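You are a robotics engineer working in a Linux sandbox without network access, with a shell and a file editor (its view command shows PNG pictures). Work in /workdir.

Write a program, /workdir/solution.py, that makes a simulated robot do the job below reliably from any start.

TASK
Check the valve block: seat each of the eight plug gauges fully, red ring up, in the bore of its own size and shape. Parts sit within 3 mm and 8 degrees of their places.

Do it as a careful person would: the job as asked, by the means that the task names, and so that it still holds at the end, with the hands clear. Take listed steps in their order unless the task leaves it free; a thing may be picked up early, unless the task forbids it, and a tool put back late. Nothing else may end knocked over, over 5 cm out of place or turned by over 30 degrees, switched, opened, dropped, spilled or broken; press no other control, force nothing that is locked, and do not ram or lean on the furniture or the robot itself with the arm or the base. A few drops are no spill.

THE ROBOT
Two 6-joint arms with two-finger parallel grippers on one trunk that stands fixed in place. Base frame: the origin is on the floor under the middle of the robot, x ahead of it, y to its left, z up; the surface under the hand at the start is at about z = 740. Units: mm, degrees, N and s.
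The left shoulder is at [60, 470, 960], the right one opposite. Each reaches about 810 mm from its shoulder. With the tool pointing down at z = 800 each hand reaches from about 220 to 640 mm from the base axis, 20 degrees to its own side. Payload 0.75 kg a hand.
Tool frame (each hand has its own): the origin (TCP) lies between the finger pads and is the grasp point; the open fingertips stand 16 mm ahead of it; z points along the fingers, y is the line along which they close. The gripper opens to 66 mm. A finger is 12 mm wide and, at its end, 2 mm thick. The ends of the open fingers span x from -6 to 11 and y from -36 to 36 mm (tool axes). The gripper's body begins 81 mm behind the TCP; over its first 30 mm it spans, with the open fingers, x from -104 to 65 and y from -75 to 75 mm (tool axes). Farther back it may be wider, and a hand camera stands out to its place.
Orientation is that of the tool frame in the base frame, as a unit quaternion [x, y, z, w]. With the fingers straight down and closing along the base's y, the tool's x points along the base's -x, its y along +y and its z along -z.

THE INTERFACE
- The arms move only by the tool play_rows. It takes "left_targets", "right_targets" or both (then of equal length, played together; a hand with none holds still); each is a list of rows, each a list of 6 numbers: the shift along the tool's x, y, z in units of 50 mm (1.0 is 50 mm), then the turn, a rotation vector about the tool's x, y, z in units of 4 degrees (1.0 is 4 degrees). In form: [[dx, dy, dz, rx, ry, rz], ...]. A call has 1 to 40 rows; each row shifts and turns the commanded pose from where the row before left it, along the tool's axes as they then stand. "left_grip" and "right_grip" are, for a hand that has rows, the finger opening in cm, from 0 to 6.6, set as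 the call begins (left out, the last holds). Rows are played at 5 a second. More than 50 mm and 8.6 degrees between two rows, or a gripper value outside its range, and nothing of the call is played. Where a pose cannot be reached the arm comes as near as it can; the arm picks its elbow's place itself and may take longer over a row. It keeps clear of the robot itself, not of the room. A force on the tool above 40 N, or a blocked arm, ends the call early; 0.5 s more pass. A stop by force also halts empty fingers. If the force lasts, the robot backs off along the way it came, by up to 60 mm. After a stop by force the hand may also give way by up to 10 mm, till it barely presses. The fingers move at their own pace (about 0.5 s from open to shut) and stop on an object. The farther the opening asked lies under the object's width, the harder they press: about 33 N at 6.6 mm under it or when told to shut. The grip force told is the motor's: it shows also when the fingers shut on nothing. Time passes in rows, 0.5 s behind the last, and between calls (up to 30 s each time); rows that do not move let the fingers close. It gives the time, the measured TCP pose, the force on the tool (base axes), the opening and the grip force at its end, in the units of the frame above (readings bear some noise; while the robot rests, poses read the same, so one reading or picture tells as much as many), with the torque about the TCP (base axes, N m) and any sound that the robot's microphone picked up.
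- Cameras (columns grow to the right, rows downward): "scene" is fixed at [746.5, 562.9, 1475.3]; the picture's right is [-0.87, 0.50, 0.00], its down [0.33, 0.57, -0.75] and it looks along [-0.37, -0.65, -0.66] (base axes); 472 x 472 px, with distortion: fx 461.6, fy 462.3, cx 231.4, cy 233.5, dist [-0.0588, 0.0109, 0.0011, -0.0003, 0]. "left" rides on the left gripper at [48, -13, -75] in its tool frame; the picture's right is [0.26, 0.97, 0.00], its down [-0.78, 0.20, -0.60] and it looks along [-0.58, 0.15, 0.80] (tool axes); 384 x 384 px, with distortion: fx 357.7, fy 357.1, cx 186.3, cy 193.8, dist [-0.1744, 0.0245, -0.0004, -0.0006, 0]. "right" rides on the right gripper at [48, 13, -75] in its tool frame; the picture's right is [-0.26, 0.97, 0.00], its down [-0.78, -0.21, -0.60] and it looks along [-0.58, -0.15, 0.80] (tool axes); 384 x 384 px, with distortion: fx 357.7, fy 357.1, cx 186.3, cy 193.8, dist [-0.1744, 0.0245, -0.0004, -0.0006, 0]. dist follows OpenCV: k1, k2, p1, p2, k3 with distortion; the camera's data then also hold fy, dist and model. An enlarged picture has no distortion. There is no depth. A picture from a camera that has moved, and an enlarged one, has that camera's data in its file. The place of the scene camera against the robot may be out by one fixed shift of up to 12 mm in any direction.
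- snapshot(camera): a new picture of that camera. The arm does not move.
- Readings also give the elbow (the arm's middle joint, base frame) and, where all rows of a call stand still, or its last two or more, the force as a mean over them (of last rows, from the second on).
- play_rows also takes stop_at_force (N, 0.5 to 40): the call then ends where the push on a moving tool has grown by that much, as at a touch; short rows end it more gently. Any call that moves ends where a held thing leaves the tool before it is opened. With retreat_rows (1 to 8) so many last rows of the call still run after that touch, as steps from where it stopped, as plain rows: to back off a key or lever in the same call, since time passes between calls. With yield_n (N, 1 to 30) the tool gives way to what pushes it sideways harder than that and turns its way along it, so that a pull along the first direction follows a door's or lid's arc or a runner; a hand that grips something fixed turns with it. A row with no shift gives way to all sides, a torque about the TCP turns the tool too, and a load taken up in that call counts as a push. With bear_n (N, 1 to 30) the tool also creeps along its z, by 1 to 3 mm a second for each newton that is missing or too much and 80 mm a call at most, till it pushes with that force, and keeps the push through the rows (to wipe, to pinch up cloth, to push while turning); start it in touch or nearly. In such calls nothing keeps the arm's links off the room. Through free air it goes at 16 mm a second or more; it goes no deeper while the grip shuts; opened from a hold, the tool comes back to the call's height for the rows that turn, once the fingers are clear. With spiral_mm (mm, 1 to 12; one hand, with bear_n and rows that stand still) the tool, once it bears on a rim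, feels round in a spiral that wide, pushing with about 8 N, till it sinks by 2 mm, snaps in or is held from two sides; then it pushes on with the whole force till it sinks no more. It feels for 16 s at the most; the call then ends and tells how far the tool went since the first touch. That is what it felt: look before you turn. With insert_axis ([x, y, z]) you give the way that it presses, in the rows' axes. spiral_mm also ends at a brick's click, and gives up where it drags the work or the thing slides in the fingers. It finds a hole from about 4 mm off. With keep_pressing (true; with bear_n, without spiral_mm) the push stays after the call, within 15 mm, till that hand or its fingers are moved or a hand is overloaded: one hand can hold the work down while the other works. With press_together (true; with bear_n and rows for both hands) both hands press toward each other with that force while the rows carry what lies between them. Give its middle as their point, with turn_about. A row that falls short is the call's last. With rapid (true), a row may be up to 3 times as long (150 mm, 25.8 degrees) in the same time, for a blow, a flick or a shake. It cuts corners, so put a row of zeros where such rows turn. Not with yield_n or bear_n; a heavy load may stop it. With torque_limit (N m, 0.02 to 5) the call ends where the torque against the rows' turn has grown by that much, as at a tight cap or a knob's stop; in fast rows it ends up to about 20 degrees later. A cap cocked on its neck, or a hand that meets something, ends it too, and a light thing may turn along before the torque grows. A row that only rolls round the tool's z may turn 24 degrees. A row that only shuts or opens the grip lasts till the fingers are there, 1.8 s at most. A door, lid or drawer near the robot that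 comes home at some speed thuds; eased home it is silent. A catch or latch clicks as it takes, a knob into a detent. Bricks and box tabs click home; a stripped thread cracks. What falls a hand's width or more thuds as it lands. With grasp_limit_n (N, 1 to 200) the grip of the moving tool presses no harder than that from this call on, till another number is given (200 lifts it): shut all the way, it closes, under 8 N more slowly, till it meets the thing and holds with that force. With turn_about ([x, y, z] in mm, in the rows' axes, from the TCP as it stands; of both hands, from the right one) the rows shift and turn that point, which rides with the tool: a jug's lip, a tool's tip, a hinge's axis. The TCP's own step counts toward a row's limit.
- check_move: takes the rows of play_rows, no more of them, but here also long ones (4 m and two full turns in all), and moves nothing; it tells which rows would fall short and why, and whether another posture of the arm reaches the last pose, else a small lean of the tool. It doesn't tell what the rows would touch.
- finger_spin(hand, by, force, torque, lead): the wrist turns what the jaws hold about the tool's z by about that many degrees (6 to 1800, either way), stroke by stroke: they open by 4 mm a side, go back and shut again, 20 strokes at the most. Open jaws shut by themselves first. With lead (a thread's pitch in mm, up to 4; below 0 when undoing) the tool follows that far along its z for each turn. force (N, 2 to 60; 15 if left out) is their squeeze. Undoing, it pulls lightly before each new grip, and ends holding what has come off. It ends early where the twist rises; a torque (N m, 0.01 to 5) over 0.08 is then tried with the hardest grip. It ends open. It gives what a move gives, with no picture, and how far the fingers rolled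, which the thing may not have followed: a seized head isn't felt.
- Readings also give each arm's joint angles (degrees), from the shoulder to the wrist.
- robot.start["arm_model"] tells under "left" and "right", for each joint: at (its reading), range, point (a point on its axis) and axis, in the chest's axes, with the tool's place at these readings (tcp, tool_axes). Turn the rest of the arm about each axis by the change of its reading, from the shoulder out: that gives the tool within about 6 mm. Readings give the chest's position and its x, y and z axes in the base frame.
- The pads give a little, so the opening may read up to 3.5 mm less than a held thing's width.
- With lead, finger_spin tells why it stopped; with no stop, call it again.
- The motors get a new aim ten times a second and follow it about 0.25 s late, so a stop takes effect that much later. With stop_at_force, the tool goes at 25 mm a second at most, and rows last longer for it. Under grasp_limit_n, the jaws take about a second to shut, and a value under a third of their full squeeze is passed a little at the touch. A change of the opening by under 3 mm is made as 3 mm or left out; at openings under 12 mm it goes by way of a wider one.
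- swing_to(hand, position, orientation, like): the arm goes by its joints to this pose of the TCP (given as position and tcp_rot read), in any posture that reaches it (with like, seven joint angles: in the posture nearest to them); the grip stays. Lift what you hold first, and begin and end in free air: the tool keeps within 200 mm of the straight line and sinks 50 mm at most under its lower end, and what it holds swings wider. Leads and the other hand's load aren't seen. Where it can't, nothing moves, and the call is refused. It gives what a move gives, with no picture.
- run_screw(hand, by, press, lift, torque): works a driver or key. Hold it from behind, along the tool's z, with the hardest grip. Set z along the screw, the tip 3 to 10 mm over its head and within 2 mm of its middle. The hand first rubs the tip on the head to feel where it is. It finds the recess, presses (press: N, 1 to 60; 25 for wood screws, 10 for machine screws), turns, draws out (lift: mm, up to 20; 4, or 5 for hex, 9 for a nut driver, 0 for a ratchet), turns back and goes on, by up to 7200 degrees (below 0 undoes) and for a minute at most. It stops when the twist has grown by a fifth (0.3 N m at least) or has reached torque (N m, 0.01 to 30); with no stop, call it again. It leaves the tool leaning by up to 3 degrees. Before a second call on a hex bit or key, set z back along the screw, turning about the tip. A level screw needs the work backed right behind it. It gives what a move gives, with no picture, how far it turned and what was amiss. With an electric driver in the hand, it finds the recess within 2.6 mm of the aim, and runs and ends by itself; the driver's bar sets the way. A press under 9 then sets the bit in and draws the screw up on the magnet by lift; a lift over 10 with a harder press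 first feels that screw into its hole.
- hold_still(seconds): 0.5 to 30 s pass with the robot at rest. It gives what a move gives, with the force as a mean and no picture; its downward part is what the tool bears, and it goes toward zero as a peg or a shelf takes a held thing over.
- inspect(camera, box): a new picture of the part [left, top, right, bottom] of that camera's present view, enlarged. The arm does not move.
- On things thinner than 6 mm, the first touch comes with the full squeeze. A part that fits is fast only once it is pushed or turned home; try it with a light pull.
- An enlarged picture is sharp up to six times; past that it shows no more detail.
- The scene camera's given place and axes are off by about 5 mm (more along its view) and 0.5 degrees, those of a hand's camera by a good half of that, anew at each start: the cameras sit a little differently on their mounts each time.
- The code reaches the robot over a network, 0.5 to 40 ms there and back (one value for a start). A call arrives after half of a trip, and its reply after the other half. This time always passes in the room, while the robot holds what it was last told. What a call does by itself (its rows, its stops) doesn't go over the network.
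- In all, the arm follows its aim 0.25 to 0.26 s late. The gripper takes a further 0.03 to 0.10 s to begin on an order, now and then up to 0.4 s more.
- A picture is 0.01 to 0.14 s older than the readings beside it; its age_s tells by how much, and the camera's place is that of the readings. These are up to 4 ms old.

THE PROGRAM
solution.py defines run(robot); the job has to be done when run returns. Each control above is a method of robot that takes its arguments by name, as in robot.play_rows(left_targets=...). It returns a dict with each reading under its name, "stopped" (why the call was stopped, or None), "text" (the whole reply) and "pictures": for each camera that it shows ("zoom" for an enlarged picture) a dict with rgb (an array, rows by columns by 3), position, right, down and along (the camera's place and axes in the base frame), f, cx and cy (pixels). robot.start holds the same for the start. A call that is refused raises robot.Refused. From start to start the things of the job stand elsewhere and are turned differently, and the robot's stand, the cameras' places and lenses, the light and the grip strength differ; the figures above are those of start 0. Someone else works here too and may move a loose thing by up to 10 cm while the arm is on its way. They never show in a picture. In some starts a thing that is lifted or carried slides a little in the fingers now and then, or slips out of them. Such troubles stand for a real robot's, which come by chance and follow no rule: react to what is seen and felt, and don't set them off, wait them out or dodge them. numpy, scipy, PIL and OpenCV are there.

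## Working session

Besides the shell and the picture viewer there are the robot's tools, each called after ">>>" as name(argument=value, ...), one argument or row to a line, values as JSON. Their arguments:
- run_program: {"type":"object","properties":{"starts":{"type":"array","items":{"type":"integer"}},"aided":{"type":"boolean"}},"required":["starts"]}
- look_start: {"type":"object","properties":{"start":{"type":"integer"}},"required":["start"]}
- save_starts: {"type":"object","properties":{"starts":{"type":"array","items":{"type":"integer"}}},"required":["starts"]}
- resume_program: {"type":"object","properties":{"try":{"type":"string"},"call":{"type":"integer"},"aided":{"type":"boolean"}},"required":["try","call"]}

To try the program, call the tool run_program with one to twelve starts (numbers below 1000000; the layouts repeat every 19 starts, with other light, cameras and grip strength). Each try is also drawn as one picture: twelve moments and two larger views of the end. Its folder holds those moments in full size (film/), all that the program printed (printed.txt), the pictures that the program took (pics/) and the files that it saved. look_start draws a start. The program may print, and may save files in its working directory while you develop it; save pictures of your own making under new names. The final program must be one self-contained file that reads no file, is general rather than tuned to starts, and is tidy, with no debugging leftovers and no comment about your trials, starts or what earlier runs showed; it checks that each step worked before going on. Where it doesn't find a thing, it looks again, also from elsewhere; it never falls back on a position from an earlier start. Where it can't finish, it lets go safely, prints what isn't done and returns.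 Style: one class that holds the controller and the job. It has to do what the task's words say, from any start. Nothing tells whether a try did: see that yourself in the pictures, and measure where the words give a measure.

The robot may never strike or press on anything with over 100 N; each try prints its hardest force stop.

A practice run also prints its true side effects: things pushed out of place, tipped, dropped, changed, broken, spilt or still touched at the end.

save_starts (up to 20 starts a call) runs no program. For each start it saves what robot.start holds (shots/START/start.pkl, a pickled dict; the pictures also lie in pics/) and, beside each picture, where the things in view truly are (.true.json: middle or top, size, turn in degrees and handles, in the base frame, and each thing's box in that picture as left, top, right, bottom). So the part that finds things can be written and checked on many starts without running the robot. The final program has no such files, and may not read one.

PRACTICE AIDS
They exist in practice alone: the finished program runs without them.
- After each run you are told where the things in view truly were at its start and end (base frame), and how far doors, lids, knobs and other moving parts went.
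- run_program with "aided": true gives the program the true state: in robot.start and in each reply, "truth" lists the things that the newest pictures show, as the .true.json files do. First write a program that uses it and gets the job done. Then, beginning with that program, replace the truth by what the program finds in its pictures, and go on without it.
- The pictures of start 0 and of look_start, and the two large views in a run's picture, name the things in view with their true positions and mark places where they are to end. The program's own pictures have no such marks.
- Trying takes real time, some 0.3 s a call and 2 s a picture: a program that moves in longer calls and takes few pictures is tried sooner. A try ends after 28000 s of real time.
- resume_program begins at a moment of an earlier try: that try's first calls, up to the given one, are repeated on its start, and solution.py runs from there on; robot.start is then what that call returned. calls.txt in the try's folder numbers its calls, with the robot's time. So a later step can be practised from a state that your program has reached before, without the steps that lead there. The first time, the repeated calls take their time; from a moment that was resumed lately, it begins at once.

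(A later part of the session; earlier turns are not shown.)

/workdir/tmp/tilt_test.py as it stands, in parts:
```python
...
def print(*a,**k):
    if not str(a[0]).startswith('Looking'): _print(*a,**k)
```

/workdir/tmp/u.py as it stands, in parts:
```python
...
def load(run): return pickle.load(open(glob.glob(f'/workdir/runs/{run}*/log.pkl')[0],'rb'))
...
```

View /workdir/tmp/ends.png

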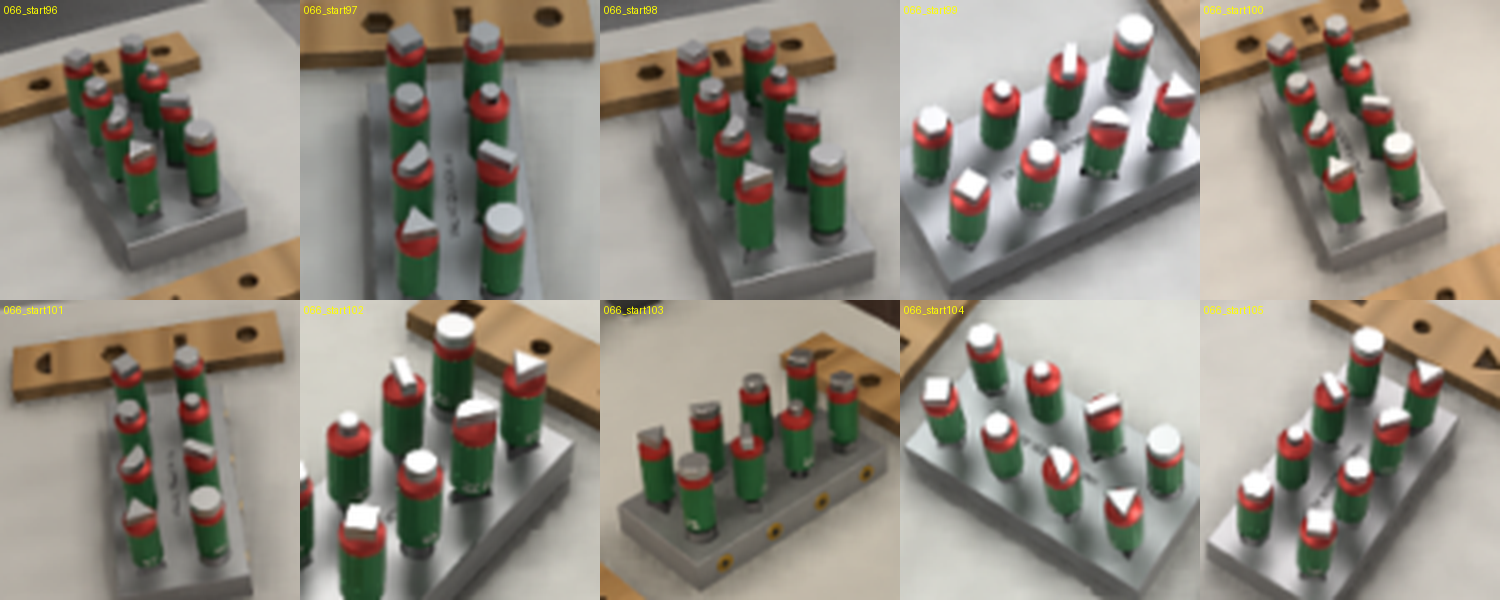

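>>> run_program(
  starts=[106,107,108,109,110,111,112,113,114,115],
)

```text
start 106: the program ran to its end; ended at 425 s after 505 calls; force stops 0; side effects: none; picture: runs/067_start106/film.png
truly, at the start (base frame, mm): square plug gauge middle [353.0, -228.0, 781.0], turned -133.0 degrees; small round plug gauge middle [293.0, -108.0, 781.0], turned 131.0 degrees; triangle plug gauge middle [315.0, 62.0, 781.0], turned -66.0 degrees; large round plug gauge middle [433.0, 114.0, 781.0], turned 108.0 degrees; medium round plug gauge middle [295.0, -311.0, 781.0], turned 18.0 degrees; flat plug gauge middle [570.0, -189.0, 781.0], turned 34.0 degrees; hexagon plug gauge middle [678.0, -284.0, 781.0], turned 152.0 degrees; half round plug gauge middle [356.0, -173.0, 781.0], turned -177.0 degrees; gauge holder middle [458.0, -317.0, 748.0], turned -90.0 degrees; gauge holder middle [458.0, -7.0, 748.0], turned -90.0 degrees; valve block middle [448.0, -162.0, 753.0], turned -90.0 degrees; brown mailer right inner wall middle [390.0, 220.0, 741.0], turned to 0.0 degrees (shut 90.0, open 0.0); brown mailer right wall top middle [390.0, 247.0, 741.0], turned to 0.0 degrees (shut 90.0, open 0.0); brown mailer right front ear middle [314.0, 280.0, 741.0], turned to -0.0 degrees (shut 90.0, open 0.0); brown mailer right outer wall middle [390.0, 275.0, 741.0], turned to -0.0 degrees (shut 90.0, open 0.0); gauge block case middle [553.0, 178.0, 752.0], turned -4.0 degrees
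truly, at the end (base frame, mm): square plug gauge middle [471.0, -231.0, 789.0], turned 30.0 degrees; small round plug gauge middle [425.0, -185.0, 789.0], turned 122.0 degrees; triangle plug gauge middle [471.0, -93.0, 789.0], turned -50.0 degrees; large round plug gauge middle [425.0, -93.0, 789.0], turned 94.0 degrees; medium round plug gauge middle [471.0, -185.0, 789.0], turned 23.0 degrees; flat plug gauge middle [425.0, -139.0, 789.0], turned 145.0 degrees; hexagon plug gauge middle [425.0, -231.0, 789.0], turned 170.0 degrees; half round plug gauge middle [471.0, -139.0, 789.0], turned 55.0 degrees; brown mailer front wall middle [313.0, 388.0, 741.0], turned to 0.0 degrees (shut 90.0, open 0.0); gauge holder middle [458.0, -317.0, 748.0], turned -90.0 degrees; brown mailer right front ear middle [314.0, 280.0, 741.0], turned to -0.0 degrees (shut 90.0, open 0.0); brown mailer lid middle [542.0, 388.0, 741.0], turned to -0.0 degrees (shut 90.0, open 0.0); brown mailer right outer wall middle [390.0, 275.0, 741.0], turned to -0.0 degrees (shut 90.0, open 0.0); brown mailer right wall top middle [390.0, 247.0, 741.0], turned to 0.0 degrees (shut 90.0, open 0.0); brown mailer right back ear middle [466.0, 280.0, 741.0], turned to 0.0 degrees (shut 90.0, open 0.0)
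truly, parts that move: brown mailer right inner wall turns from 90 (shut) to 0 (open) degrees: 0 at the start, 0 to 0 on the way, 0 at the end; brown mailer right wall top turns from 90 (shut) to 0 (open) degrees: 0 at the start, 0 to 0 on the way, 0 at the end; brown mailer right front ear turns from 90 (shut) to 0 (open) degrees: -0 at the start, -0 to -0 on the way, -0 at the end; brown mailer right outer wall turns from 90 (shut) to 0 (open) degrees: -0 at the start, -0 to -0 on the way, -0 at the end; brown mailer front wall turns from 90 (shut) to 0 (open) degrees: 0 at the start, 0 to 0 on the way, 0 at the end; brown mailer lid turns from 90 (shut) to 0 (open) degrees: -0 at the start, -0 to -0 on the way, -0 at the end; brown mailer right back ear turns from 90 (shut) to 0 (open) degrees: 0 at the start, 0 to 0 on the way, 0 at the end; brown mailer back wall turns from 90 (shut) to 0 (open) degrees: -0 at the start, -0 to -0 on the way, -0 at the end
All eight gauges are seated.

start 107: the program ran to its end; ended at 729 s after 797 calls; force stops 0; side effects: none; picture: runs/067_start107/film.png
truly, at the start (base frame, mm): square plug gauge middle [371.0, 258.0, 781.0], turned 59.0 degrees; small round plug gauge middle [550.0, -14.0, 781.0], turned 92.0 degrees; triangle plug gauge middle [340.0, 6.0, 781.0], turned 82.0 degrees; large round plug gauge middle [591.0, 297.0, 781.0], turned 173.0 degrees; medium round plug gauge middle [616.0, 94.0, 781.0], turned -29.0 degrees; flat plug gauge middle [610.0, 38.0, 781.0], turned -81.0 degrees; hexagon plug gauge middle [325.0, -47.0, 781.0], turned 47.0 degrees; half round plug gauge middle [303.0, 147.0, 781.0], turned -123.0 degrees; gauge holder middle [458.0, 193.0, 748.0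], turned -90.0 degrees; brown mailer right inner wall middle [390.0, 420.0, 741.0], turned to 0.0 degrees (shut 90.0, open 0.0); brown mailer right wall top middle [390.0, 447.0, 741.0], turned to 0.0 degrees (shut 90.0, open 0.0); gauge block case middle [553.0, 378.0, 752.0], turned -4.0 degrees; brown mailer right outer wall middle [390.0, 475.0, 741.0], turned to -0.0 degrees (shut 90.0, open 0.0); brown mailer right back ear middle [466.0, 480.0, 741.0], turned to 0.0 degrees (shut 90.0, open 0.0); valve block middle [448.0, 38.0, 753.0], turned -90.0 degrees; brown mailer right front ear middle [314.0, 480.0, 741.0], turned to -0.0 degrees (shut 90.0, open 0.0)
truly, at the end (base frame, mm): square plug gauge middle [471.0, -31.0, 789.0], turned -60.0 degrees; small round plug gauge middle [425.0, 15.0, 789.0], turned 112.0 degrees; triangle plug gauge middle [471.0, 107.0, 789.0], turned 70.0 degrees; large round plug gauge middle [425.0, 107.0, 789.0], turned 145.0 degrees; medium round plug gauge middle [471.0, 15.0, 789.0], turned -1.0 degrees; flat plug gauge middle [425.0, 61.0, 789.0], turned 145.0 degrees; hexagon plug gauge middle [425.0, -31.0, 789.0], turned 50.0 degrees; half round plug gauge middle [471.0, 61.0, 789.0], turned 55.0 degrees; brown mailer front wall middle [313.0, 588.0, 741.0], turned to 0.0 degrees (shut 90.0, open 0.0); brown mailer right front ear middle [314.0, 480.0, 741.0], turned to -0.0 degrees (shut 90.0, open 0.0); brown mailer middle [390.0, 588.0, 741.0], turned -90.0 degrees; brown mailer right outer wall middle [390.0, 475.0, 741.0], turned to -0.0 degrees (shut 90.0, open 0.0); brown mailer right wall top middle [390.0, 447.0, 741.0], turned to 0.0 degrees (shut 90.0, open 0.0); brown mailer left front ear middle [314.0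, 696.0, 741.0], turned to -0.0 degrees (shut 90.0, open 0.0); brown mailer right inner wall middle [390.0, 420.0, 741.0], turned to 0.0 degrees (shut 90.0, open 0.0); brown mailer back wall middle [467.0, 588.0, 741.0], turned to -0.0 degrees (shut 90.0, open 0.0)
truly, parts that move: brown mailer right inner wall turns from 90 (shut) to 0 (open) degrees: 0 at the start, 0 to 0 on the way, 0 at the end; brown mailer right wall top turns from 90 (shut) to 0 (open) degrees: 0 at the start, 0 to 0 on the way, 0 at the end; brown mailer right outer wall turns from 90 (shut) to 0 (open) degrees: -0 at the start, -0 to -0 on the way, -0 at the end; brown mailer right back ear turns from 90 (shut) to 0 (open) degrees: 0 at the start, 0 to 0 on the way, 0 at the end; brown mailer right front ear turns from 90 (shut) to 0 (open) degrees: -0 at the start, -0 to -0 on the way, -0 at the end; brown mailer front wall turns from 90 (shut) to 0 (open) degrees: 0 at the start, 0 to 0 on the way, 0 at the end; brown mailer left front ear turns from 90 (shut) to 0 (open) degrees: -0 at the start, -0 to -0 on the way, -0 at the end; brown mailer left outer wall turns from 90 (shut) to 0 (open) degrees: -0 at the start, -0 to -0 on the way, -0 at the end
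Looking again: the block isn't where it was
Looking again: the block isn't where it was
Looking again: the left arm was stopped: stopped in row 8 (left hand): the held thing left the tool; the commanded pose is now the measured one
Looking again: the gauge has left the fingers
All eight gauges are seated.

start 108: the program ran to its end; ended at 422 s after 451 calls; force stops 0; side effects: none; picture: runs/067_start108/film.png
truly, at the start (base frame, mm): square plug gauge middle [559.0, 232.0, 781.0], turned 133.0 degrees; small round plug gauge middle [359.0, -81.0, 781.0], turned 8.0 degrees; triangle plug gauge middle [341.0, -24.0, 781.0], turned 95.0 degrees; large round plug gauge middle [621.0, -152.0, 781.0], turned -97.0 degrees; medium round plug gauge middle [614.0, -214.0, 781.0], turned -46.0 degrees; flat plug gauge middle [614.0, -103.0, 781.0], turned 136.0 degrees; hexagon plug gauge middle [398.0, -236.0, 781.0], turned -103.0 degrees; half round plug gauge middle [298.0, -210.0, 781.0], turned -100.0 degrees; gauge holder middle [458.0, -167.0, 748.0], turned -90.0 degrees; valve block middle [448.0, -12.0, 753.0], turned -90.0 degrees; gauge holder middle [458.0, 143.0, 748.0], turned -90.0 degrees
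truly, at the end (base frame, mm): square plug gauge middle [471.0, -81.0, 789.0], turned 120.0 degrees; small round plug gauge middle [425.0, -35.0, 789.0], turned 8.0 degrees; triangle plug gauge middle [471.0, 57.0, 789.0], turned 70.0 degrees; large round plug gauge middle [425.0, 57.0, 789.0], turned -87.0 degrees; medium round plug gauge middle [471.0, -35.0, 789.0], turned -29.0 degrees; flat plug gauge middle [425.0, 11.0, 789.0], turned 145.0 degrees; hexagon plug gauge middle [425.0, -81.0, 789.0], turned -70.0 degrees; half round plug gauge middle [471.0, 11.0, 789.0], turned 55.0 degrees; brown mailer front wall middle [313.0, 538.0, 741.0], turned to 0.0 degrees (shut 90.0, open 0.0); brown mailer middle [390.0, 538.0, 741.0], turned -90.0 degrees; brown mailer right front ear middle [314.0, 430.0, 741.0], turned to -0.0 degrees (shut 90.0, open 0.0); brown mailer right outer wall middle [390.0, 425.0, 741.0], turned to -0.0 degrees (shut 90.0, open 0.0); brown mailer back wall middle [467.0, 538.0, 741.0], turned to -0.0 degrees (shut 90.0, open 0.0); brown mailer right wall top middle [390.0, 397.0, 741.0], turned to 0.0 degrees (shut 90.0, open 0.0); brown mailer right back ear middle [466.0, 430.0, 741.0], turned to 0.0 degrees (shut 90.0, open 0.0); brown mailer right inner wall middle [390.0, 370.0, 741.0], turned to 0.0 degrees (shut 90.0, open 0.0)
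truly, parts that move: brown mailer front wall turns from 90 (shut) to 0 (open) degrees: 0 at the start, 0 to 0 on the way, 0 at the end; brown mailer right front ear turns from 90 (shut) to 0 (open) degrees: -0 at the start, -0 to -0 on the way, -0 at the end; brown mailer right outer wall turns from 90 (shut) to 0 (open) degrees: -0 at the start, -0 to -0 on the way, -0 at the end; brown mailer back wall turns from 90 (shut) to 0 (open) degrees: -0 at the start, -0 to -0 on the way, -0 at the end; brown mailer right wall top turns from 90 (shut) to 0 (open) degrees: 0 at the start, 0 to 0 on the way, 0 at the end; brown mailer right back ear turns from 90 (shut) to 0 (open) degrees: 0 at the start, 0 to 0 on the way, 0 at the end; brown mailer right inner wall turns from 90 (shut) to 0 (open) degrees: 0 at the start, 0 to 0 on the way, 0 at the end; brown mailer right lid wing turns from 90 (shut) to 0 (open) degrees: 0 at the start, 0 to 0 on the way, 0 at the end
All eight gauges are seated.

start 109: the program ran to its end; ended at 746 s after 767 calls; force stops 0; side effects: none; picture: runs/067_start109/film.png
truly, at the start (base frame, mm): square plug gauge middle [281.0, -90.0, 781.0], turned 97.0 degrees; small round plug gauge middle [348.0, 234.0, 781.0], turned -174.0 degrees; triangle plug gauge middle [610.0, 130.0, 781.0], turned 39.0 degrees; large round plug gauge middle [489.0, -13.0, 781.0], turned -174.0 degrees; medium round plug gauge middle [281.0, 16.0, 781.0], turned 41.0 degrees; flat plug gauge middle [618.0, -65.0, 781.0], turned -161.0 degrees; hexagon plug gauge middle [269.0, -226.0, 781.0], turned -147.0 degrees; half round plug gauge middle [561.0, 47.0, 781.0], turned 60.0 degrees; gauge holder middle [408.0,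 -167.0, 748.0], turned -90.0 degrees; gauge holder middle [408.0, 143.0, 748.0], turned -90.0 degrees; valve block middle [398.0, -12.0, 753.0], turned -90.0 degrees; brown mailer right inner wall middle [340.0, 370.0, 741.0], turned to 0.0 degrees (shut 90.0, open 0.0); gauge block case middle [503.0, 328.0, 752.0], turned -4.0 degrees; brown mailer right wall top middle [340.0, 397.0, 741.0], turned to 0.0 degrees (shut 90.0, open 0.0); vee block middle [713.0, -122.0, 757.0], turned -97.0 degrees; brown mailer right outer wall middle [340.0, 425.0, 741.0], turned to -0.0 degrees (shut 90.0, open 0.0)
truly, at the end (base frame, mm): small round plug gauge middle [375.0, -35.0, 789.0], turned 176.0 degrees; triangle plug gauge middle [421.0, 57.0, 789.0], turned -50.0 degrees; large round plug gauge middle [375.0, 57.0, 789.0], turned -165.0 degrees; medium round plug gauge middle [421.0, -35.0, 789.0], turned 24.0 degrees; flat plug gauge middle [375.0, 11.0, 789.0], turned -35.0 degrees; hexagon plug gauge middle [375.0, -81.0, 789.0], turned -130.0 degrees; half round plug gauge middle [421.0, 11.0, 789.0], turned 55.0 degrees; brown mailer right front ear middle [264.0, 430.0, 741.0], turned to -0.0 degrees (shut 90.0, open 0.0); brown mailer right outer wall middle [340.0, 425.0, 741.0], turned to -0.0 degrees (shut 90.0, open 0.0); brown mailer right wall top middle [340.0, 397.0, 741.0], turned to 0.0 degrees (shut 90.0, open 0.0); brown mailer right inner wall middle [340.0, 370.0, 741.0], turned to 0.0 degrees (shut 90.0, open 0.0); brown mailer tuck flap middle [564.0, 538.0, 741.0], turned to -0.0 degrees (shut 90.0, open 0.0); gauge block case middle [503.0, 328.0, 752.0], turned -4.0 degrees
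truly, parts that move: brown mailer right inner wall turns from 90 (shut) to 0 (open) degrees: 0 at the start, 0 to 0 on the way, 0 at the end; brown mailer right wall top turns from 90 (shut) to 0 (open) degrees: 0 at the start, 0 to 0 on the way, 0 at the end; brown mailer right outer wall turns from 90 (shut) to 0 (open) degrees: -0 at the start, -0 to -0 on the way, -0 at the end; brown mailer right front ear turns from 90 (shut) to 0 (open) degrees: -0 at the start, -0 to -0 on the way, -0 at the end; brown mailer tuck flap turns from 90 (shut) to 0 (open) degrees: -0 at the start, -0 to -0 on the way, -0 at the end; brown mailer lid turns from 90 (shut) to 0 (open) degrees: -0 at the start, -0 to -0 on the way, -0 at the end; brown mailer left lid wing turns from 90 (shut) to 0 (open) degrees: 0 at the start, 0 to 0 on the way, 0 at the end; brown mailer right back ear turns from 90 (shut) to 0 (open) degrees: 0 at the start, 0 to 0 on the way, 0 at the end
Looking again: the right arm was stopped: stopped in row 5 (right hand): the held thing left the tool; the commanded pose is now the measured one
Looking again: the gauge has left the fingers
Looking again: the right arm was stopped: stopped in row 7 (right hand): the held thing left the tool; the commanded pose is now the measured one
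Looking again: the gauge has left the fingers
Not seated: square

start 110: the program ran to its end; ended at 512 s after 591 calls; force stops 0; side effects: none; picture: runs/067_start110/film.png
truly, at the start (base frame, mm): square plug gauge middle [545.0, 161.0, 781.0], turned -93.0 degrees; small round plug gauge middle [625.0, 190.0, 781.0], turned 82.0 degrees; triangle plug gauge middle [325.0, 2.0, 781.0], turned -72.0 degrees; large round plug gauge middle [350.0, 141.0, 781.0], turned -178.0 degrees; medium round plug gauge middle [347.0, 58.0, 781.0], turned -31.0 degrees; flat plug gauge middle [291.0, -67.0, 781.0], turned -121.0 degrees; hexagon plug gauge middle [640.0, 120.0, 781.0], turned 100.0 degrees; half round plug gauge middle [500.0, -122.0, 781.0], turned -66.0 degrees; gauge holder middle [458.0, 243.0, 748.0], turned -90.0 degrees; valve block middle [448.0, 88.0, 753.0], turned -90.0 degrees; gauge holder middle [458.0, -67.0, 748.0], turned -90.0 degrees; brown mailer right inner wall middle [390.0, 470.0, 741.0], turned to 0.0 degrees (shut 90.0, open 0.0); gauge block case middle [553.0, 428.0, 752.0], turned -4.0 degrees
truly, at the end (base frame, mm): square plug gauge middle [471.0, 19.0, 789.0], turned -150.0 degrees; small round plug gauge middle [425.0, 65.0, 789.0], turned 47.0 degrees; triangle plug gauge middle [471.0, 157.0, 789.0], turned -50.0 degrees; large round plug gauge middle [425.0, 157.0, 789.0], turned -171.0 degrees; medium round plug gauge middle [471.0, 65.0, 789.0], turned -21.0 degrees; flat plug gauge middle [425.0, 111.0, 789.0], turned -35.0 degrees; hexagon plug gauge middle [425.0, 19.0, 789.0], turned 110.0 degrees; half round plug gauge middle [471.0, 111.0, 789.0], turned 55.0 degrees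; brown mailer right inner wall middle [390.0, 470.0, 741.0], turned to 0.0 degrees (shut 90.0, open 0.0); brown mailer right lid wing middle [544.0, 543.0, 741.0], turned to 0.0 degrees (shut 90.0, open 0.0)
truly, parts that move: brown mailer right inner wall turns from 90 (shut) to 0 (open) degrees: 0 at the start, 0 to 0 on the way, 0 at the end; brown mailer right lid wing turns from 90 (shut) to 0 (open) degrees: 0 at the start, 0 to 0 on the way, 0 at the end; brown mailer front wall turns from 90 (shut) to 0 (open) degrees: 0 at the start, 0 to 0 on the way, 0 at the end; brown mailer left outer wall turns from 90 (shut) to 0 (open) degrees: -0 at the start, -0 to -0 on the way, -0 at the end; brown mailer left wall top turns from 90 (shut) to 0 (open) degrees: 0 at the start, 0 to 0 on the way, 0 at the end; brown mailer left inner wall turns from 90 (shut) to 0 (open) degrees: 0 at the start, 0 to 0 on the way, 0 at the end
Looking again: the block isn't where it was
All eight gauges are seated.

start 111: the program ran to its end; ended at 473 s after 538 calls; force stops 0; side effects: none; picture: runs/067_start111/film.png
truly, at the start (base frame, mm): square plug gauge middle [286.0, 273.0, 781.0], turned -125.0 degrees; small round plug gauge middle [533.0, 346.0, 781.0], turned -65.0 degrees; triangle plug gauge middle [598.0, 91.0, 781.0], turned -58.0 degrees; large round plug gauge middle [530.0, 147.0, 781.0], turned 25.0 degrees; medium round plug gauge middle [367.0, -124.0, 781.0], turned 117.0 degrees; flat plug gauge middle [330.0, 53.0, 781.0], turned -134.0 degrees; hexagon plug gauge middle [644.0, 179.0, 781.0], turned -79.0 degrees; half round plug gauge middle [626.0, 31.0, 781.0], turned 62.0 degrees; gauge holder middle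 [458.0, -67.0, 748.0], turned -90.0 degrees; gauge holder middle [458.0, 243.0, 748.0], turned -90.0 degrees; valve block middle [448.0, 88.0, 753.0], turned -90.0 degrees; brown mailer right inner wall middle [390.0, 470.0, 741.0], turned to 0.0 degrees (shut 90.0, open 0.0); gauge block case middle [553.0, 428.0, 752.0], turned -4.0 degrees; brown mailer right wall top middle [390.0, 497.0, 741.0], turned to 0.0 degrees (shut 90.0, open 0.0); brown mailer right outer wall middle [390.0, 525.0, 741.0], turned to -0.0 degrees (shut 90.0, open 0.0); brown mailer right front ear middle [314.0, 530.0, 741.0], turned to -0.0 degrees (shut 90.0, open 0.0)
truly, at the end (base frame, mm): square plug gauge middle [471.0, 19.0, 789.0], turned 120.0 degrees; small round plug gauge middle [425.0, 65.0, 789.0], turned -111.0 degrees; triangle plug gauge middle [471.0, 157.0, 789.0], turned -50.0 degrees; large round plug gauge middle [425.0, 157.0, 789.0], turned 14.0 degrees; medium round plug gauge middle [471.0, 65.0, 789.0], turned 126.0 degrees; flat plug gauge middle [425.0, 111.0, 789.0], turned 145.0 degrees; hexagon plug gauge middle [425.0, 19.0, 789.0], turned -70.0 degrees; half round plug gauge middle [471.0, 111.0, 789.0], turned 55.0 degrees; brown mailer right front ear middle [314.0, 530.0, 741.0], turned to -0.0 degrees (shut 90.0, open 0.0); brown mailer front wall middle [313.0, 638.0, 741.0], turned to 0.0 degrees (shut 90.0, open 0.0); brown mailer right outer wall middle [390.0, 525.0, 741.0], turned to -0.0 degrees (shut 90.0, open 0.0); brown mailer middle [390.0, 638.0, 741.0], turned -90.0 degrees; brown mailer right wall top middle [390.0, 497.0, 741.0], turned to 0.0 degrees (shut 90.0, open 0.0); brown mailer right inner wall middle [390.0, 470.0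, 741.0], turned to 0.0 degrees (shut 90.0, open 0.0); brown mailer right back ear middle [466.0, 530.0, 741.0], turned to 0.0 degrees (shut 90.0, open 0.0); brown mailer back wall middle [467.0, 638.0, 741.0], turned to -0.0 degrees (shut 90.0, open 0.0)
truly, parts that move: brown mailer right inner wall turns from 90 (shut) to 0 (open) degrees: 0 at the start, 0 to 0 on the way, 0 at the end; brown mailer right wall top turns from 90 (shut) to 0 (open) degrees: 0 at the start, 0 to 0 on the way, 0 at the end; brown mailer right outer wall turns from 90 (shut) to 0 (open) degrees: -0 at the start, -0 to -0 on the way, -0 at the end; brown mailer right front ear turns from 90 (shut) to 0 (open) degrees: -0 at the start, -0 to -0 on the way, -0 at the end; brown mailer front wall turns from 90 (shut) to 0 (open) degrees: 0 at the start, 0 to 0 on the way, 0 at the end; brown mailer right back ear turns from 90 (shut) to 0 (open) degrees: 0 at the start, 0 to 0 on the way, 0 at the end; brown mailer back wall turns from 90 (shut) to 0 (open) degrees: -0 at the start, -0 to -0 on the way, -0 at the end
All eight gauges are seated.

start 112: the program ran to its end; ended at 448 s after 511 calls; force stops 0; side effects: none; picture: runs/067_start112/film.png
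truly, at the start (base frame, mm): square plug gauge middle [389.0, -207.0, 781.0], turned -71.0 degrees; small round plug gauge middle [694.0, -130.0, 781.0], turned -159.0 degrees; triangle plug gauge middle [666.0, -181.0, 781.0], turned 152.0 degrees; large round plug gauge middle [368.0, -81.0, 781.0], turned 76.0 degrees; medium round plug gauge middle [368.0, -133.0, 781.0], turned -89.0 degrees; flat plug gauge middle [610.0, -184.0, 781.0], turned 146.0 degrees; hexagon plug gauge middle [415.0, -44.0, 781.0], turned -14.0 degrees; half round plug gauge middle [611.0, -123.0, 781.0], turned -178.0 degrees; gauge holder middle [508.0, -267.0, 748.0], turned -90.0 degrees; gauge holder middle [508.0, 43.0, 748.0], turned -90.0 degrees; valve block middle [498.0, -112.0, 753.0], turned -90.0 degrees; brown mailer right inner wall middle [440.0, 270.0, 741.0], turned to 0.0 degrees (shut 90.0, open 0.0); brown mailer right wall top middle [440.0, 297.0, 741.0], turned to 0.0 degrees (shut 90.0, open 0.0); brown mailer right front ear middle [364.0, 330.0, 741.0], turned to -0.0 degrees (shut 90.0, open 0.0)
truly, at the end (base frame, mm): square plug gauge middle [521.0, -181.0, 789.0], turned -60.0 degrees; small round plug gauge middle [475.0, -135.0, 789.0], turned -138.0 degrees; triangle plug gauge middle [521.0, -43.0, 789.0], turned -170.0 degrees; large round plug gauge middle [475.0, -43.0, 789.0], turned 76.0 degrees; medium round plug gauge middle [521.0, -135.0, 789.0], turned -94.0 degrees; flat plug gauge middle [475.0, -89.0, 789.0], turned 145.0 degrees; hexagon plug gauge middle [475.0, -181.0, 789.0], turned -10.0 degrees; half round plug gauge middle [521.0, -89.0, 789.0], turned 55.0 degrees; brown mailer left front ear middle [364.0, 546.0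, 741.0], turned to -0.0 degrees (shut 90.0, open 0.0); brown mailer left wall top middle [440.0, 579.0, 741.0], turned to 0.0 degrees (shut 90.0, open 0.0); brown mailer left outer wall middle [440.0, 551.0, 741.0], turned to -0.0 degrees (shut 90.0, open 0.0); brown mailer left inner wall middle [440.0, 606.0, 741.0], turned to 0.0 degrees (shut 90.0, open 0.0); brown mailer front wall middle [363.0, 438.0, 741.0], turned to 0.0 degrees (shut 90.0, open 0.0); brown mailer middle [440.0, 438.0, 741.0], turned -90.0 degrees; brown mailer left back ear middle [516.0, 546.0, 741.0], turned to 0.0 degrees (shut 90.0, open 0.0); brown mailer right front ear middle [364.0, 330.0, 741.0], turned to -0.0 degrees (shut 90.0, open 0.0)
truly, parts that move: brown mailer right inner wall turns from 90 (shut) to 0 (open) degrees: 0 at the start, 0 to 0 on the way, 0 at the end; brown mailer right wall top turns from 90 (shut) to 0 (open) degrees: 0 at the start, 0 to 0 on the way, 0 at the end; brown mailer right front ear turns from 90 (shut) to 0 (open) degrees: -0 at the start, -0 to -0 on the way, -0 at the end; brown mailer left front ear turns from 90 (shut) to 0 (open) degrees: -0 at the start, -0 to -0 on the way, -0 at the end; brown mailer left wall top turns from 90 (shut) to 0 (open) degrees: 0 at the start, 0 to 0 on the way, 0 at the end; brown mailer left outer wall turns from 90 (shut) to 0 (open) degrees: -0 at the start, -0 to -0 on the way, -0 at the end; brown mailer front wall turns from 90 (shut) to 0 (open) degrees: 0 at the start, 0 to 0 on the way, 0 at the end; brown mailer left inner wall turns from 90 (shut) to 0 (open) degrees: 0 at the start, 0 to 0 on the way, 0 at the end
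All eight gauges are seated.

start 113: the program ran to its end; ended at 536 s after 573 calls; force stops 0; side effects: none; picture: runs/067_start113/film.png
truly, at the start (base frame, mm): square plug gauge middle [472.0, 194.0, 781.0], turned -57.0 degrees; small round plug gauge middle [640.0, 25.0, 781.0], turned 45.0 degrees; triangle plug gauge middle [509.0, 1.0, 781.0], turned 177.0 degrees; large round plug gauge middle [574.0, 58.0, 781.0], turned -172.0 degrees; medium round plug gauge middle [265.0, -138.0, 781.0], turned -14.0 degrees; flat plug gauge middle [626.0, -165.0, 781.0], turned 158.0 degrees; hexagon plug gauge middle [508.0, -123.0, 781.0], turned -64.0 degrees; half round plug gauge middle [484.0, -59.0, 781.0], turned 50.0 degrees; gauge holder middle [408.0, 93.0, 748.0], turned -90.0 degrees; valve block middle [398.0, -62.0, 753.0], turned -90.0 degrees; gauge holder middle [408.0, -217.0, 748.0], turned -90.0 degrees; brown mailer right inner wall middle [340.0, 320.0, 741.0], turned to 0.0 degrees (shut 90.0, open 0.0); brown mailer right wall top middle [340.0, 347.0, 741.0], turned to 0.0 degrees (shut 90.0, open 0.0); gauge block case middle [503.0, 278.0, 752.0], turned -4.0 degrees; brown mailer right outer wall middle [340.0, 375.0, 741.0], turned to -0.0 degrees (shut 90.0, open 0.0); brown mailer right front ear middle [264.0, 381.0, 741.0], turned to -0.0 degrees (shut 90.0, open 0.0)
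truly, at the end (base frame, mm): square plug gauge middle [421.0, -131.0, 789.0], turned 30.0 degrees; small round plug gauge middle [375.0, -85.0, 789.0], turned 34.0 degrees; triangle plug gauge middle [421.0, 7.0, 789.0], turned -170.0 degrees; large round plug gauge middle [375.0, 7.0, 789.0], turned 168.0 degrees; medium round plug gauge middle [421.0, -85.0, 789.0], turned -18.0 degrees; flat plug gauge middle [375.0, -39.0, 789.0], turned 145.0 degrees; hexagon plug gauge middle [375.0, -131.0, 789.0], turned -70.0 degrees; half round plug gauge middle [421.0, -39.0, 789.0], turned 55.0 degrees; brown mailer left outer wall middle [340.0, 601.0, 741.0], turned to -0.0 degrees (shut 90.0, open 0.0); brown mailer left front ear middle [264.0, 596.0, 741.0], turned to -0.0 degrees (shut 90.0, open 0.0); brown mailer left wall top middle [340.0, 629.0, 741.0], turned to 0.0 degrees (shut 90.0, open 0.0); brown mailer middle [340.0, 488.0, 741.0], turned -90.0 degrees; brown mailer front wall middle [263.0, 488.0, 741.0], turned to 0.0 degrees (shut 90.0, open 0.0); brown mailer left inner wall middle [340.0, 656.0, 741.0], turned to 0.0 degrees (shut 90.0, open 0.0); brown mailer left back ear middle [415.0, 596.0, 741.0], turned to 0.0 degrees (shut 90.0, open 0.0); brown mailer back wall middle [417.0, 488.0, 741.0], turned to -0.0 degrees (shut 90.0, open 0.0)
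truly, parts that move: brown mailer right inner wall turns from 90 (shut) to 0 (open) degrees: 0 at the start, 0 to 0 on the way, 0 at the end; brown mailer right wall top turns from 90 (shut) to 0 (open) degrees: 0 at the start, 0 to 0 on the way, 0 at the end; brown mailer right outer wall turns from 90 (shut) to 0 (open) degrees: -0 at the start, -0 to -0 on the way, -0 at the end; brown mailer right front ear turns from 90 (shut) to 0 (open) degrees: -0 at the start, -0 to -0 on the way, -0 at the end; brown mailer left front ear turns from 90 (shut) to 0 (open) degrees: -0 at the start, -0 to -0 on the way, -0 at the end; brown mailer left outer wall turns from 90 (shut) to 0 (open) degrees: -0 at the start, -0 to -0 on the way, -0 at the end; brown mailer left wall top turns from 90 (shut) to 0 (open) degrees: 0 at the start, 0 to 0 on the way, 0 at the end; brown mailer front wall turns from 90 (shut) to 0 (open) degrees: 0 at the start, 0 to 0 on the way, 0 at the end
All eight gauges are seated.

start 114: the program ran to its end; ended at 572 s after 613 calls; force stops 0; side effects: none; picture: runs/067_start114/film.png
truly, at the start (base frame, mm): square plug gauge middle [481.0, 199.0, 781.0], turned 107.0 degrees; small round plug gauge middle [662.0, -86.0, 781.0], turned -6.0 degrees; triangle plug gauge middle [362.0, -108.0, 781.0], turned -114.0 degrees; large round plug gauge middle [350.0, 12.0, 781.0], turned 89.0 degrees; medium round plug gauge middle [346.0, -159.0, 781.0], turned 128.0 degrees; flat plug gauge middle [399.0, -160.0, 781.0], turned 172.0 degrees; hexagon plug gauge middle [396.0, -34.0, 781.0], turned -2.0 degrees; half round plug gauge middle [713.0, -186.0, 781.0], turned -45.0 degrees; gauge holder middle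 [508.0, 93.0, 748.0], turned -90.0 degrees; brown mailer right inner wall middle [440.0, 320.0, 741.0], turned to 0.0 degrees (shut 90.0, open 0.0); gauge holder middle [508.0, -217.0, 748.0], turned -90.0 degrees; valve block middle [498.0, -62.0, 753.0], turned -90.0 degrees; brown mailer right wall top middle [440.0, 347.0, 741.0], turned to 0.0 degrees (shut 90.0, open 0.0); brown mailer right front ear middle [364.0, 381.0, 741.0], turned to -0.0 degrees (shut 90.0, open 0.0); brown mailer right outer wall middle [440.0, 375.0, 741.0], turned to -0.0 degrees (shut 90.0, open 0.0); gauge block case middle [603.0, 278.0, 752.0], turned -4.0 degrees
truly, at the end (base frame, mm): square plug gauge middle [521.0, -131.0, 789.0], turned 30.0 degrees; small round plug gauge middle [475.0, -85.0, 789.0], turned -9.0 degrees; triangle plug gauge middle [521.0, 7.0, 789.0], turned -50.0 degrees; large round plug gauge middle [475.0, 7.0, 789.0], turned 106.0 degrees; medium round plug gauge middle [521.0, -85.0, 789.0], turned 123.0 degrees; flat plug gauge middle [475.0, -39.0, 789.0], turned -35.0 degrees; hexagon plug gauge middle [475.0, -131.0, 789.0], turned -10.0 degrees; half round plug gauge middle [521.0, -39.0, 789.0], turned 55.0 degrees; brown mailer front wall middle [363.0, 488.0, 741.0], turned to 0.0 degrees (shut 90.0, open 0.0); brown mailer middle [440.0, 488.0, 741.0], turned -90.0 degrees; brown mailer right front ear middle [364.0, 381.0, 741.0], turned to -0.0 degrees (shut 90.0, open 0.0); brown mailer back wall middle [517.0, 488.0, 741.0], turned to -0.0 degrees (shut 90.0, open 0.0); brown mailer right outer wall middle [440.0, 375.0, 741.0], turned to -0.0 degrees (shut 90.0, open 0.0); brown mailer right wall top middle [440.0, 347.0, 741.0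], turned to 0.0 degrees (shut 90.0, open 0.0); brown mailer right inner wall middle [440.0, 320.0, 741.0], turned to 0.0 degrees (shut 90.0, open 0.0); brown mailer right back ear middle [516.0, 381.0, 741.0], turned to 0.0 degrees (shut 90.0, open 0.0)
truly, parts that move: brown mailer right inner wall turns from 90 (shut) to 0 (open) degrees: 0 at the start, 0 to 0 on the way, 0 at the end; brown mailer right wall top turns from 90 (shut) to 0 (open) degrees: 0 at the start, 0 to 0 on the way, 0 at the end; brown mailer right front ear turns from 90 (shut) to 0 (open) degrees: -0 at the start, -0 to -0 on the way, -0 at the end; brown mailer right outer wall turns from 90 (shut) to 0 (open) degrees: -0 at the start, -0 to -0 on the way, -0 at the end; brown mailer front wall turns from 90 (shut) to 0 (open) degrees: 0 at the start, 0 to 0 on the way, 0 at the end; brown mailer back wall turns from 90 (shut) to 0 (open) degrees: -0 at the start, -0 to -0 on the way, -0 at the end; brown mailer right back ear turns from 90 (shut) to 0 (open) degrees: 0 at the start, 0 to 0 on the way, 0 at the end; brown mailer right lid wing turns from 90 (shut) to 0 (open) degrees: 0 at the start, 0 to 0 on the way, 0 at the end
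All eight gauges are seated.

start 115: the program ran to its end; ended at 391 s after 422 calls; force stops 0; side effects: none; picture: runs/067_start115/film.png
truly, at the start (base frame, mm): square plug gauge middle [324.0, 149.0, 781.0], turned 176.0 degrees; small round plug gauge middle [363.0, -57.0, 781.0], turned -34.0 degrees; triangle plug gauge middle [522.0, 135.0, 781.0], turned -133.0 degrees; large round plug gauge middle [308.0, -77.0, 781.0], turned 4.0 degrees; medium round plug gauge middle [325.0, -230.0, 781.0], turned -98.0 degrees; flat plug gauge middle [632.0, -201.0, 781.0], turned -19.0 degrees; hexagon plug gauge middle [588.0, -128.0, 781.0], turned -162.0 degrees; half round plug gauge middle [323.0, -134.0, 781.0], turned 18.0 degrees; gauge holder middle [458.0, 43.0, 748.0], turned -90.0 degrees; brown mailer right inner wall middle [390.0, 270.0, 741.0], turned to 0.0 degrees (shut 90.0, open 0.0); brown mailer right wall top middle [390.0, 297.0, 741.0], turned to 0.0 degrees (shut 90.0, open 0.0); valve block middle [448.0, -112.0, 753.0], turned -90.0 degrees; brown mailer right front ear middle [314.0, 330.0, 741.0], turned to -0.0 degrees (shut 90.0, open 0.0); brown mailer right outer wall middle [390.0, 325.0, 741.0], turned to -0.0 degrees (shut 90.0, open 0.0); gauge block case middle [553.0, 228.0, 752.0], turned -4.0 degrees; gauge holder middle [458.0, -267.0, 748.0], turned -90.0 degrees
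truly, at the end (base frame, mm): square plug gauge middle [471.0, -181.0, 789.0], turned -150.0 degrees; small round plug gauge middle [425.0, -135.0, 789.0], turned 82.0 degrees; triangle plug gauge middle [471.0, -43.0, 789.0], turned -170.0 degrees; large round plug gauge middle [425.0, -43.0, 789.0], turned 4.0 degrees; medium round plug gauge middle [471.0, -135.0, 789.0], turned -142.0 degrees; flat plug gauge middle [425.0, -89.0, 789.0], turned -35.0 degrees; hexagon plug gauge middle [425.0, -181.0, 789.0], turned -130.0 degrees; half round plug gauge middle [471.0, -89.0, 789.0], turned 55.0 degrees; brown mailer left front ear middle [314.0, 546.0, 741.0], turned to -0.0 degrees (shut 90.0, open 0.0); brown mailer left wall top middle [390.0, 579.0, 741.0], turned to 0.0 degrees (shut 90.0, open 0.0); brown mailer left inner wall middle [390.0, 606.0, 741.0], turned to 0.0 degrees (shut 90.0, open 0.0); brown mailer left outer wall middle [390.0, 551.0, 741.0], turned to -0.0 degrees (shut 90.0, open 0.0); brown mailer front wall middle [313.0, 438.0, 741.0], turned to 0.0 degrees (shut 90.0, open 0.0); brown mailer middle [390.0, 438.0, 741.0], turned -90.0 degrees; brown mailer left back ear middle [466.0, 546.0, 741.0], turned to 0.0 degrees (shut 90.0, open 0.0); brown mailer back wall middle [467.0, 438.0, 741.0], turned to -0.0 degrees (shut 90.0, open 0.0)
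truly, parts that move: brown mailer right inner wall turns from 90 (shut) to 0 (open) degrees: 0 at the start, 0 to 0 on the way, 0 at the end; brown mailer right wall top turns from 90 (shut) to 0 (open) degrees: 0 at the start, 0 to 0 on the way, 0 at the end; brown mailer right front ear turns from 90 (shut) to 0 (open) degrees: -0 at the start, -0 to -0 on the way, -0 at the end; brown mailer right outer wall turns from 90 (shut) to 0 (open) degrees: -0 at the start, -0 to -0 on the way, -0 at the end; brown mailer left outer wall turns from 90 (shut) to 0 (open) degrees: -0 at the start, -0 to -0 on the way, -0 at the end; brown mailer left inner wall turns from 90 (shut) to 0 (open) degrees: 0 at the start, 0 to 0 on the way, 0 at the end; brown mailer front wall turns from 90 (shut) to 0 (open) degrees: 0 at the start, 0 to 0 on the way, 0 at the end; brown mailer left back ear turns from 90 (shut) to 0 (open) degrees: 0 at the start, 0 to 0 on the way, 0 at the end
All eight gauges are seated.
```

View /workdir/runs/067_start109/film.png

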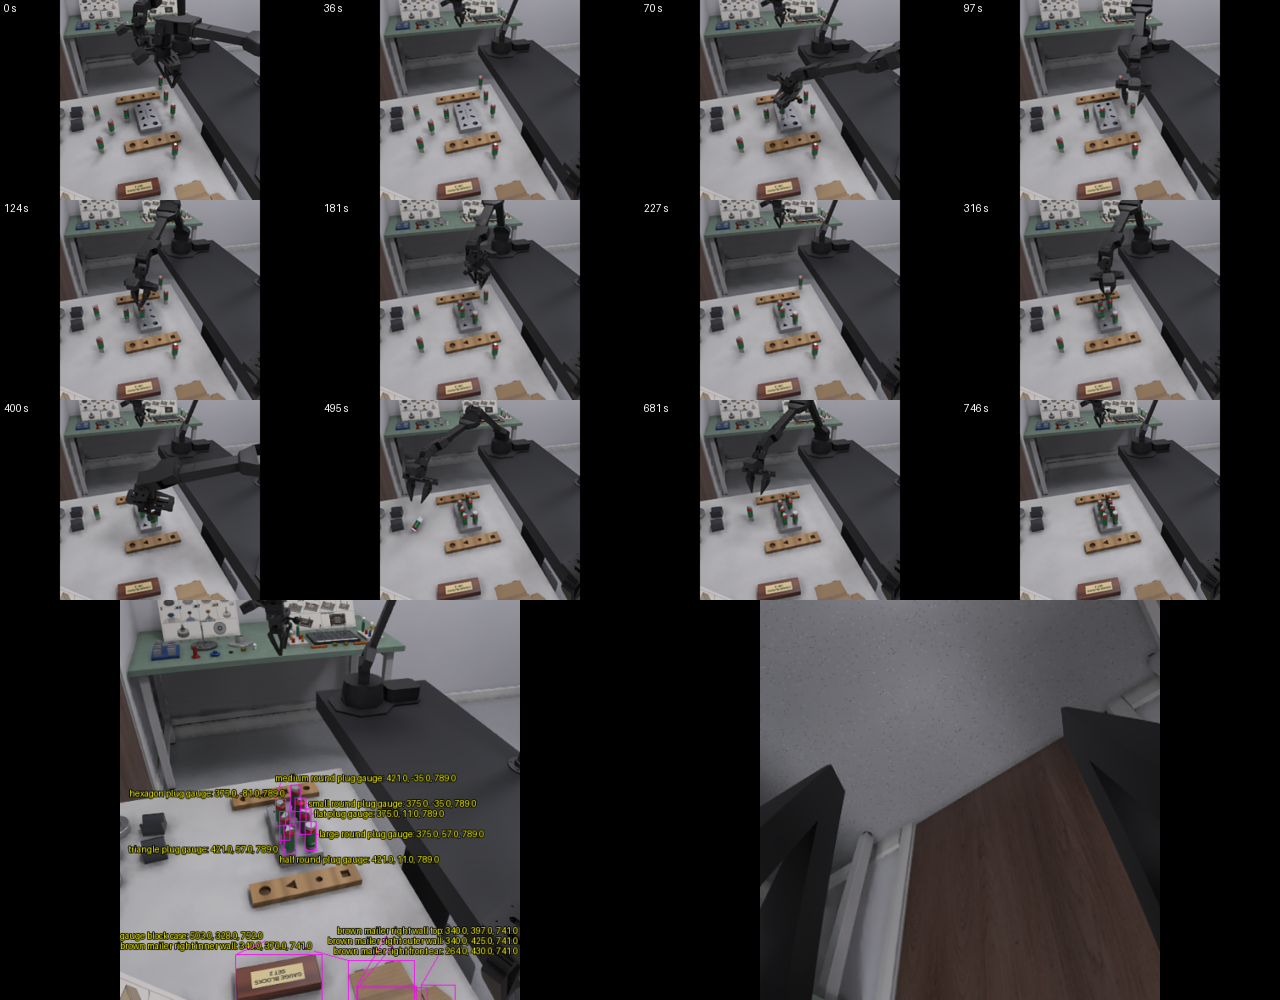

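```bash
cd /workdir; cat runs/067_start109/printed.txt; grep -n -i "left the tool\|stopped" runs/067_start109/calls.txt | cut -c1-260; head -5 runs/067_start109/calls.txt | cut -c1-260; cat tmp/pc.py; ls runs/067_start109/pics | wc -l
```

```text
Looking again: the right arm was stopped: stopped in row 5 (right hand): the held thing left the tool; the commanded pose is now the measured one
Looking again: the gauge has left the fingers
Looking again: the right arm was stopped: stopped in row 7 (right hand): the held thing left the tool; the commanded pose is now the measured one
Looking again: the gauge has left the fingers
Not seated: square
1 4.3 s play_rows
2 7.9 s play_rows
3 7.9 s inspect
4 8.8 s inspect
5 8.9 s inspect
import sys,glob,cv2,numpy as np
run=sys.argv[1]; d=glob.glob(f'/workdir/runs/{run}*')[0]
L=[l.split() for l in open(d+'/calls.txt')]; ins=[(int(l[0]),l[1]) for l in L if l[3]=='inspect']
f=sorted(glob.glob(d+'/pics/*_zoom.png'),key=lambda p:int(p.split('/')[-1].split('_')[0])); assert len(f)==len(ins),(len(f),len(ins))
M={c:(p,t) for (c,t),p in zip(ins,f)}
ims=[]
for a in sys.argv[2:]:
    p,t=M[int(a)]; im=cv2.resize(cv2.imread(p),(330,330),interpolation=cv2.INTER_AREA); ims.append(cv2.putText(im,f'{a} {t}s',(4,18),0,.6,(0,255,255),2))
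while len(ims)%5: ims.append(ims[0]*0)
cv2.imwrite('/workdir/tmp/z.png',np.vstack([np.hstack(ims[i:i+5]) for i in range(0,len(ims),5)]))
650
```

```bash
cd /workdir; awk '$2>125 && $2<235 {printf "%s:%s:%s  ", $1,$2,substr($4,1,4)}' runs/067_start109/calls.txt; echo; python3 - <<'E'
import glob,json
d='/workdir/runs/067_start109'
L=[l.split() for l in open(d+'/calls.txt')]; ins=[(int(l[0]),l[1]) for l in L if l[3]=='inspect']
f=sorted(glob.glob(d+'/pics/*_zoom.json'),key=lambda p:int(p.split('/')[-1].split('_')[0]))
for (c,t),p in zip(ins,f):
    if 125<float(t)<235:
        j=json.load(open(p)); print(c,t,[round(x) for x in j['position']],round(j['f']), end=' | ')
E
```

```text
126:126.0:play  127:126.0:insp  128:127.5:play  129:132.9:play  130:135.1:play  131:135.1:insp  132:137.7:play  133:137.7:insp  134:138.7:play  135:138.7:insp  136:140.7:play  137:140.7:insp  138:142.5:play  139:145.0:play  140:145.0:insp  141:148.2:play  142:148.2:insp  143:148.3:insp  144:148.3:insp  145:148.3:insp  146:151.1:play  147:151.1:insp  148:152.5:play  149:153.2:swin  150:154.0:swin  151:154.7:swin  152:155.7:hold  153:155.7:insp  154:155.8:insp  155:155.8:insp  156:155.8:insp  157:155.8:insp  158:156.7:swin  159:157.5:swin  160:158.2:swin  161:159.2:hold  162:160.0:swin  163:160.7:swin  164:161.5:swin  165:162.5:hold  166:163.2:swin  167:164.2:hold  168:164.2:insp  169:166.0:play  170:166.0:insp  171:167.7:play  172:167.7:insp  173:169.3:play  174:174.6:play  175:181.3:play  176:181.3:insp  177:182.6:play  178:182.6:insp  179:183.6:play  180:183.6:insp  181:185.6:play  182:185.6:insp  183:187.4:play  184:189.3:play  185:190.0:swin  186:192.2:play  187:199.1:play  188:199.1:insp  189:199.1:insp  190:199.2:insp  191:199.2:insp  192:199.2:insp  193:199.3:insp  194:199.4:insp  195:199.6:insp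  196:199.8:insp  197:199.9:insp  198:200.1:insp  199:200.2:insp  200:200.5:insp  201:202.6:play  202:206.7:play  203:206.7:insp  204:208.7:play  205:208.7:insp  206:210.7:play  207:210.7:insp  208:212.8:play  209:214.7:play  210:218.7:play  211:218.7:insp  212:220.6:play  213:220.6:insp  214:222.6:play  215:222.6:insp  216:227.1:play  217:229.3:play  218:232.4:play  219:232.4:insp  220:234.1:play  221:234.1:insp  
127 126.0 [377, -84, 875] 418 | 131 135.1 [351, -159, 908] 801 | 133 137.7 [531, 666, 1380] 461 | 135 138.7 [434, -64, 898] 706 | 137 140.7 [434, -64, 856] 483 | 140 145.0 [435, -64, 958] 487 | 142 148.2 [306, -166, 958] 314 | 143 148.3 [306, -166, 958] 677 | 144 148.3 [306, -166, 958] 676 | 145 148.3 [306, -166, 958] 493 | 147 151.1 [330, -6, 961] 487 | 153 155.7 [330, -5, 886] 314 | 154 155.8 [330, -5, 886] 677 | 155 155.8 [330, -5, 886] 676 | 156 155.8 [330, -5, 886] 1006 | 157 155.8 [330, -5, 886] 493 | 168 164.2 [331, -5, 876] 487 | 170 166.0 [331, -5, 863] 489 | 172 167.7 [331, -6, 862] 414 | 176 181.3 [378, -102, 924] 518 | 178 182.6 [531, 666, 1380] 461 | 180 183.6 [347, -82, 918] 717 | 182 185.6 [346, -84, 873] 459 | 188 199.1 [531, 666, 1380] 461 | 189 199.1 [531, 666, 1380] 2512 | 190 199.2 [531, 666, 1380] 2868 | 191 199.2 [531, 666, 1380] 2865 | 192 199.2 [531, 666, 1380] 2868 | 193 199.3 [531, 666, 1380] 2865 | 194 199.4 [531, 666, 1380] 2865 | 195 199.6 [531, 666, 1380] 2819 | 196 199.8 [531, 666, 1380] 2819 | 197 199.9 [531, 666, 1380] 2808 | 198 200.1 [531, 666, 1380] 2805 | 199 200.2 [531, 666, 1380] 2840 | 200 200.5 [531, 666, 1380] 2840 | 203 206.7 [199, 230, 1131] 314 | 205 208.7 [288, 308, 1135] 314 | 207 210.7 [337, 423, 1133] 314 | 211 218.7 [201, -210, 1137] 314 | 213 220.6 [289, -289, 1133] 314 | 215 222.6 [342, -398, 1136] 314 | 219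 232.4 [239, 331, 912] 630 | 221 234.1 [531, 666, 1380] 461 | 
```

```bash
cd /workdir; python3 tmp/pc.py 067_start109 176 178 180 182 188 203 205 211 213 215
```

```text
(no output)
```

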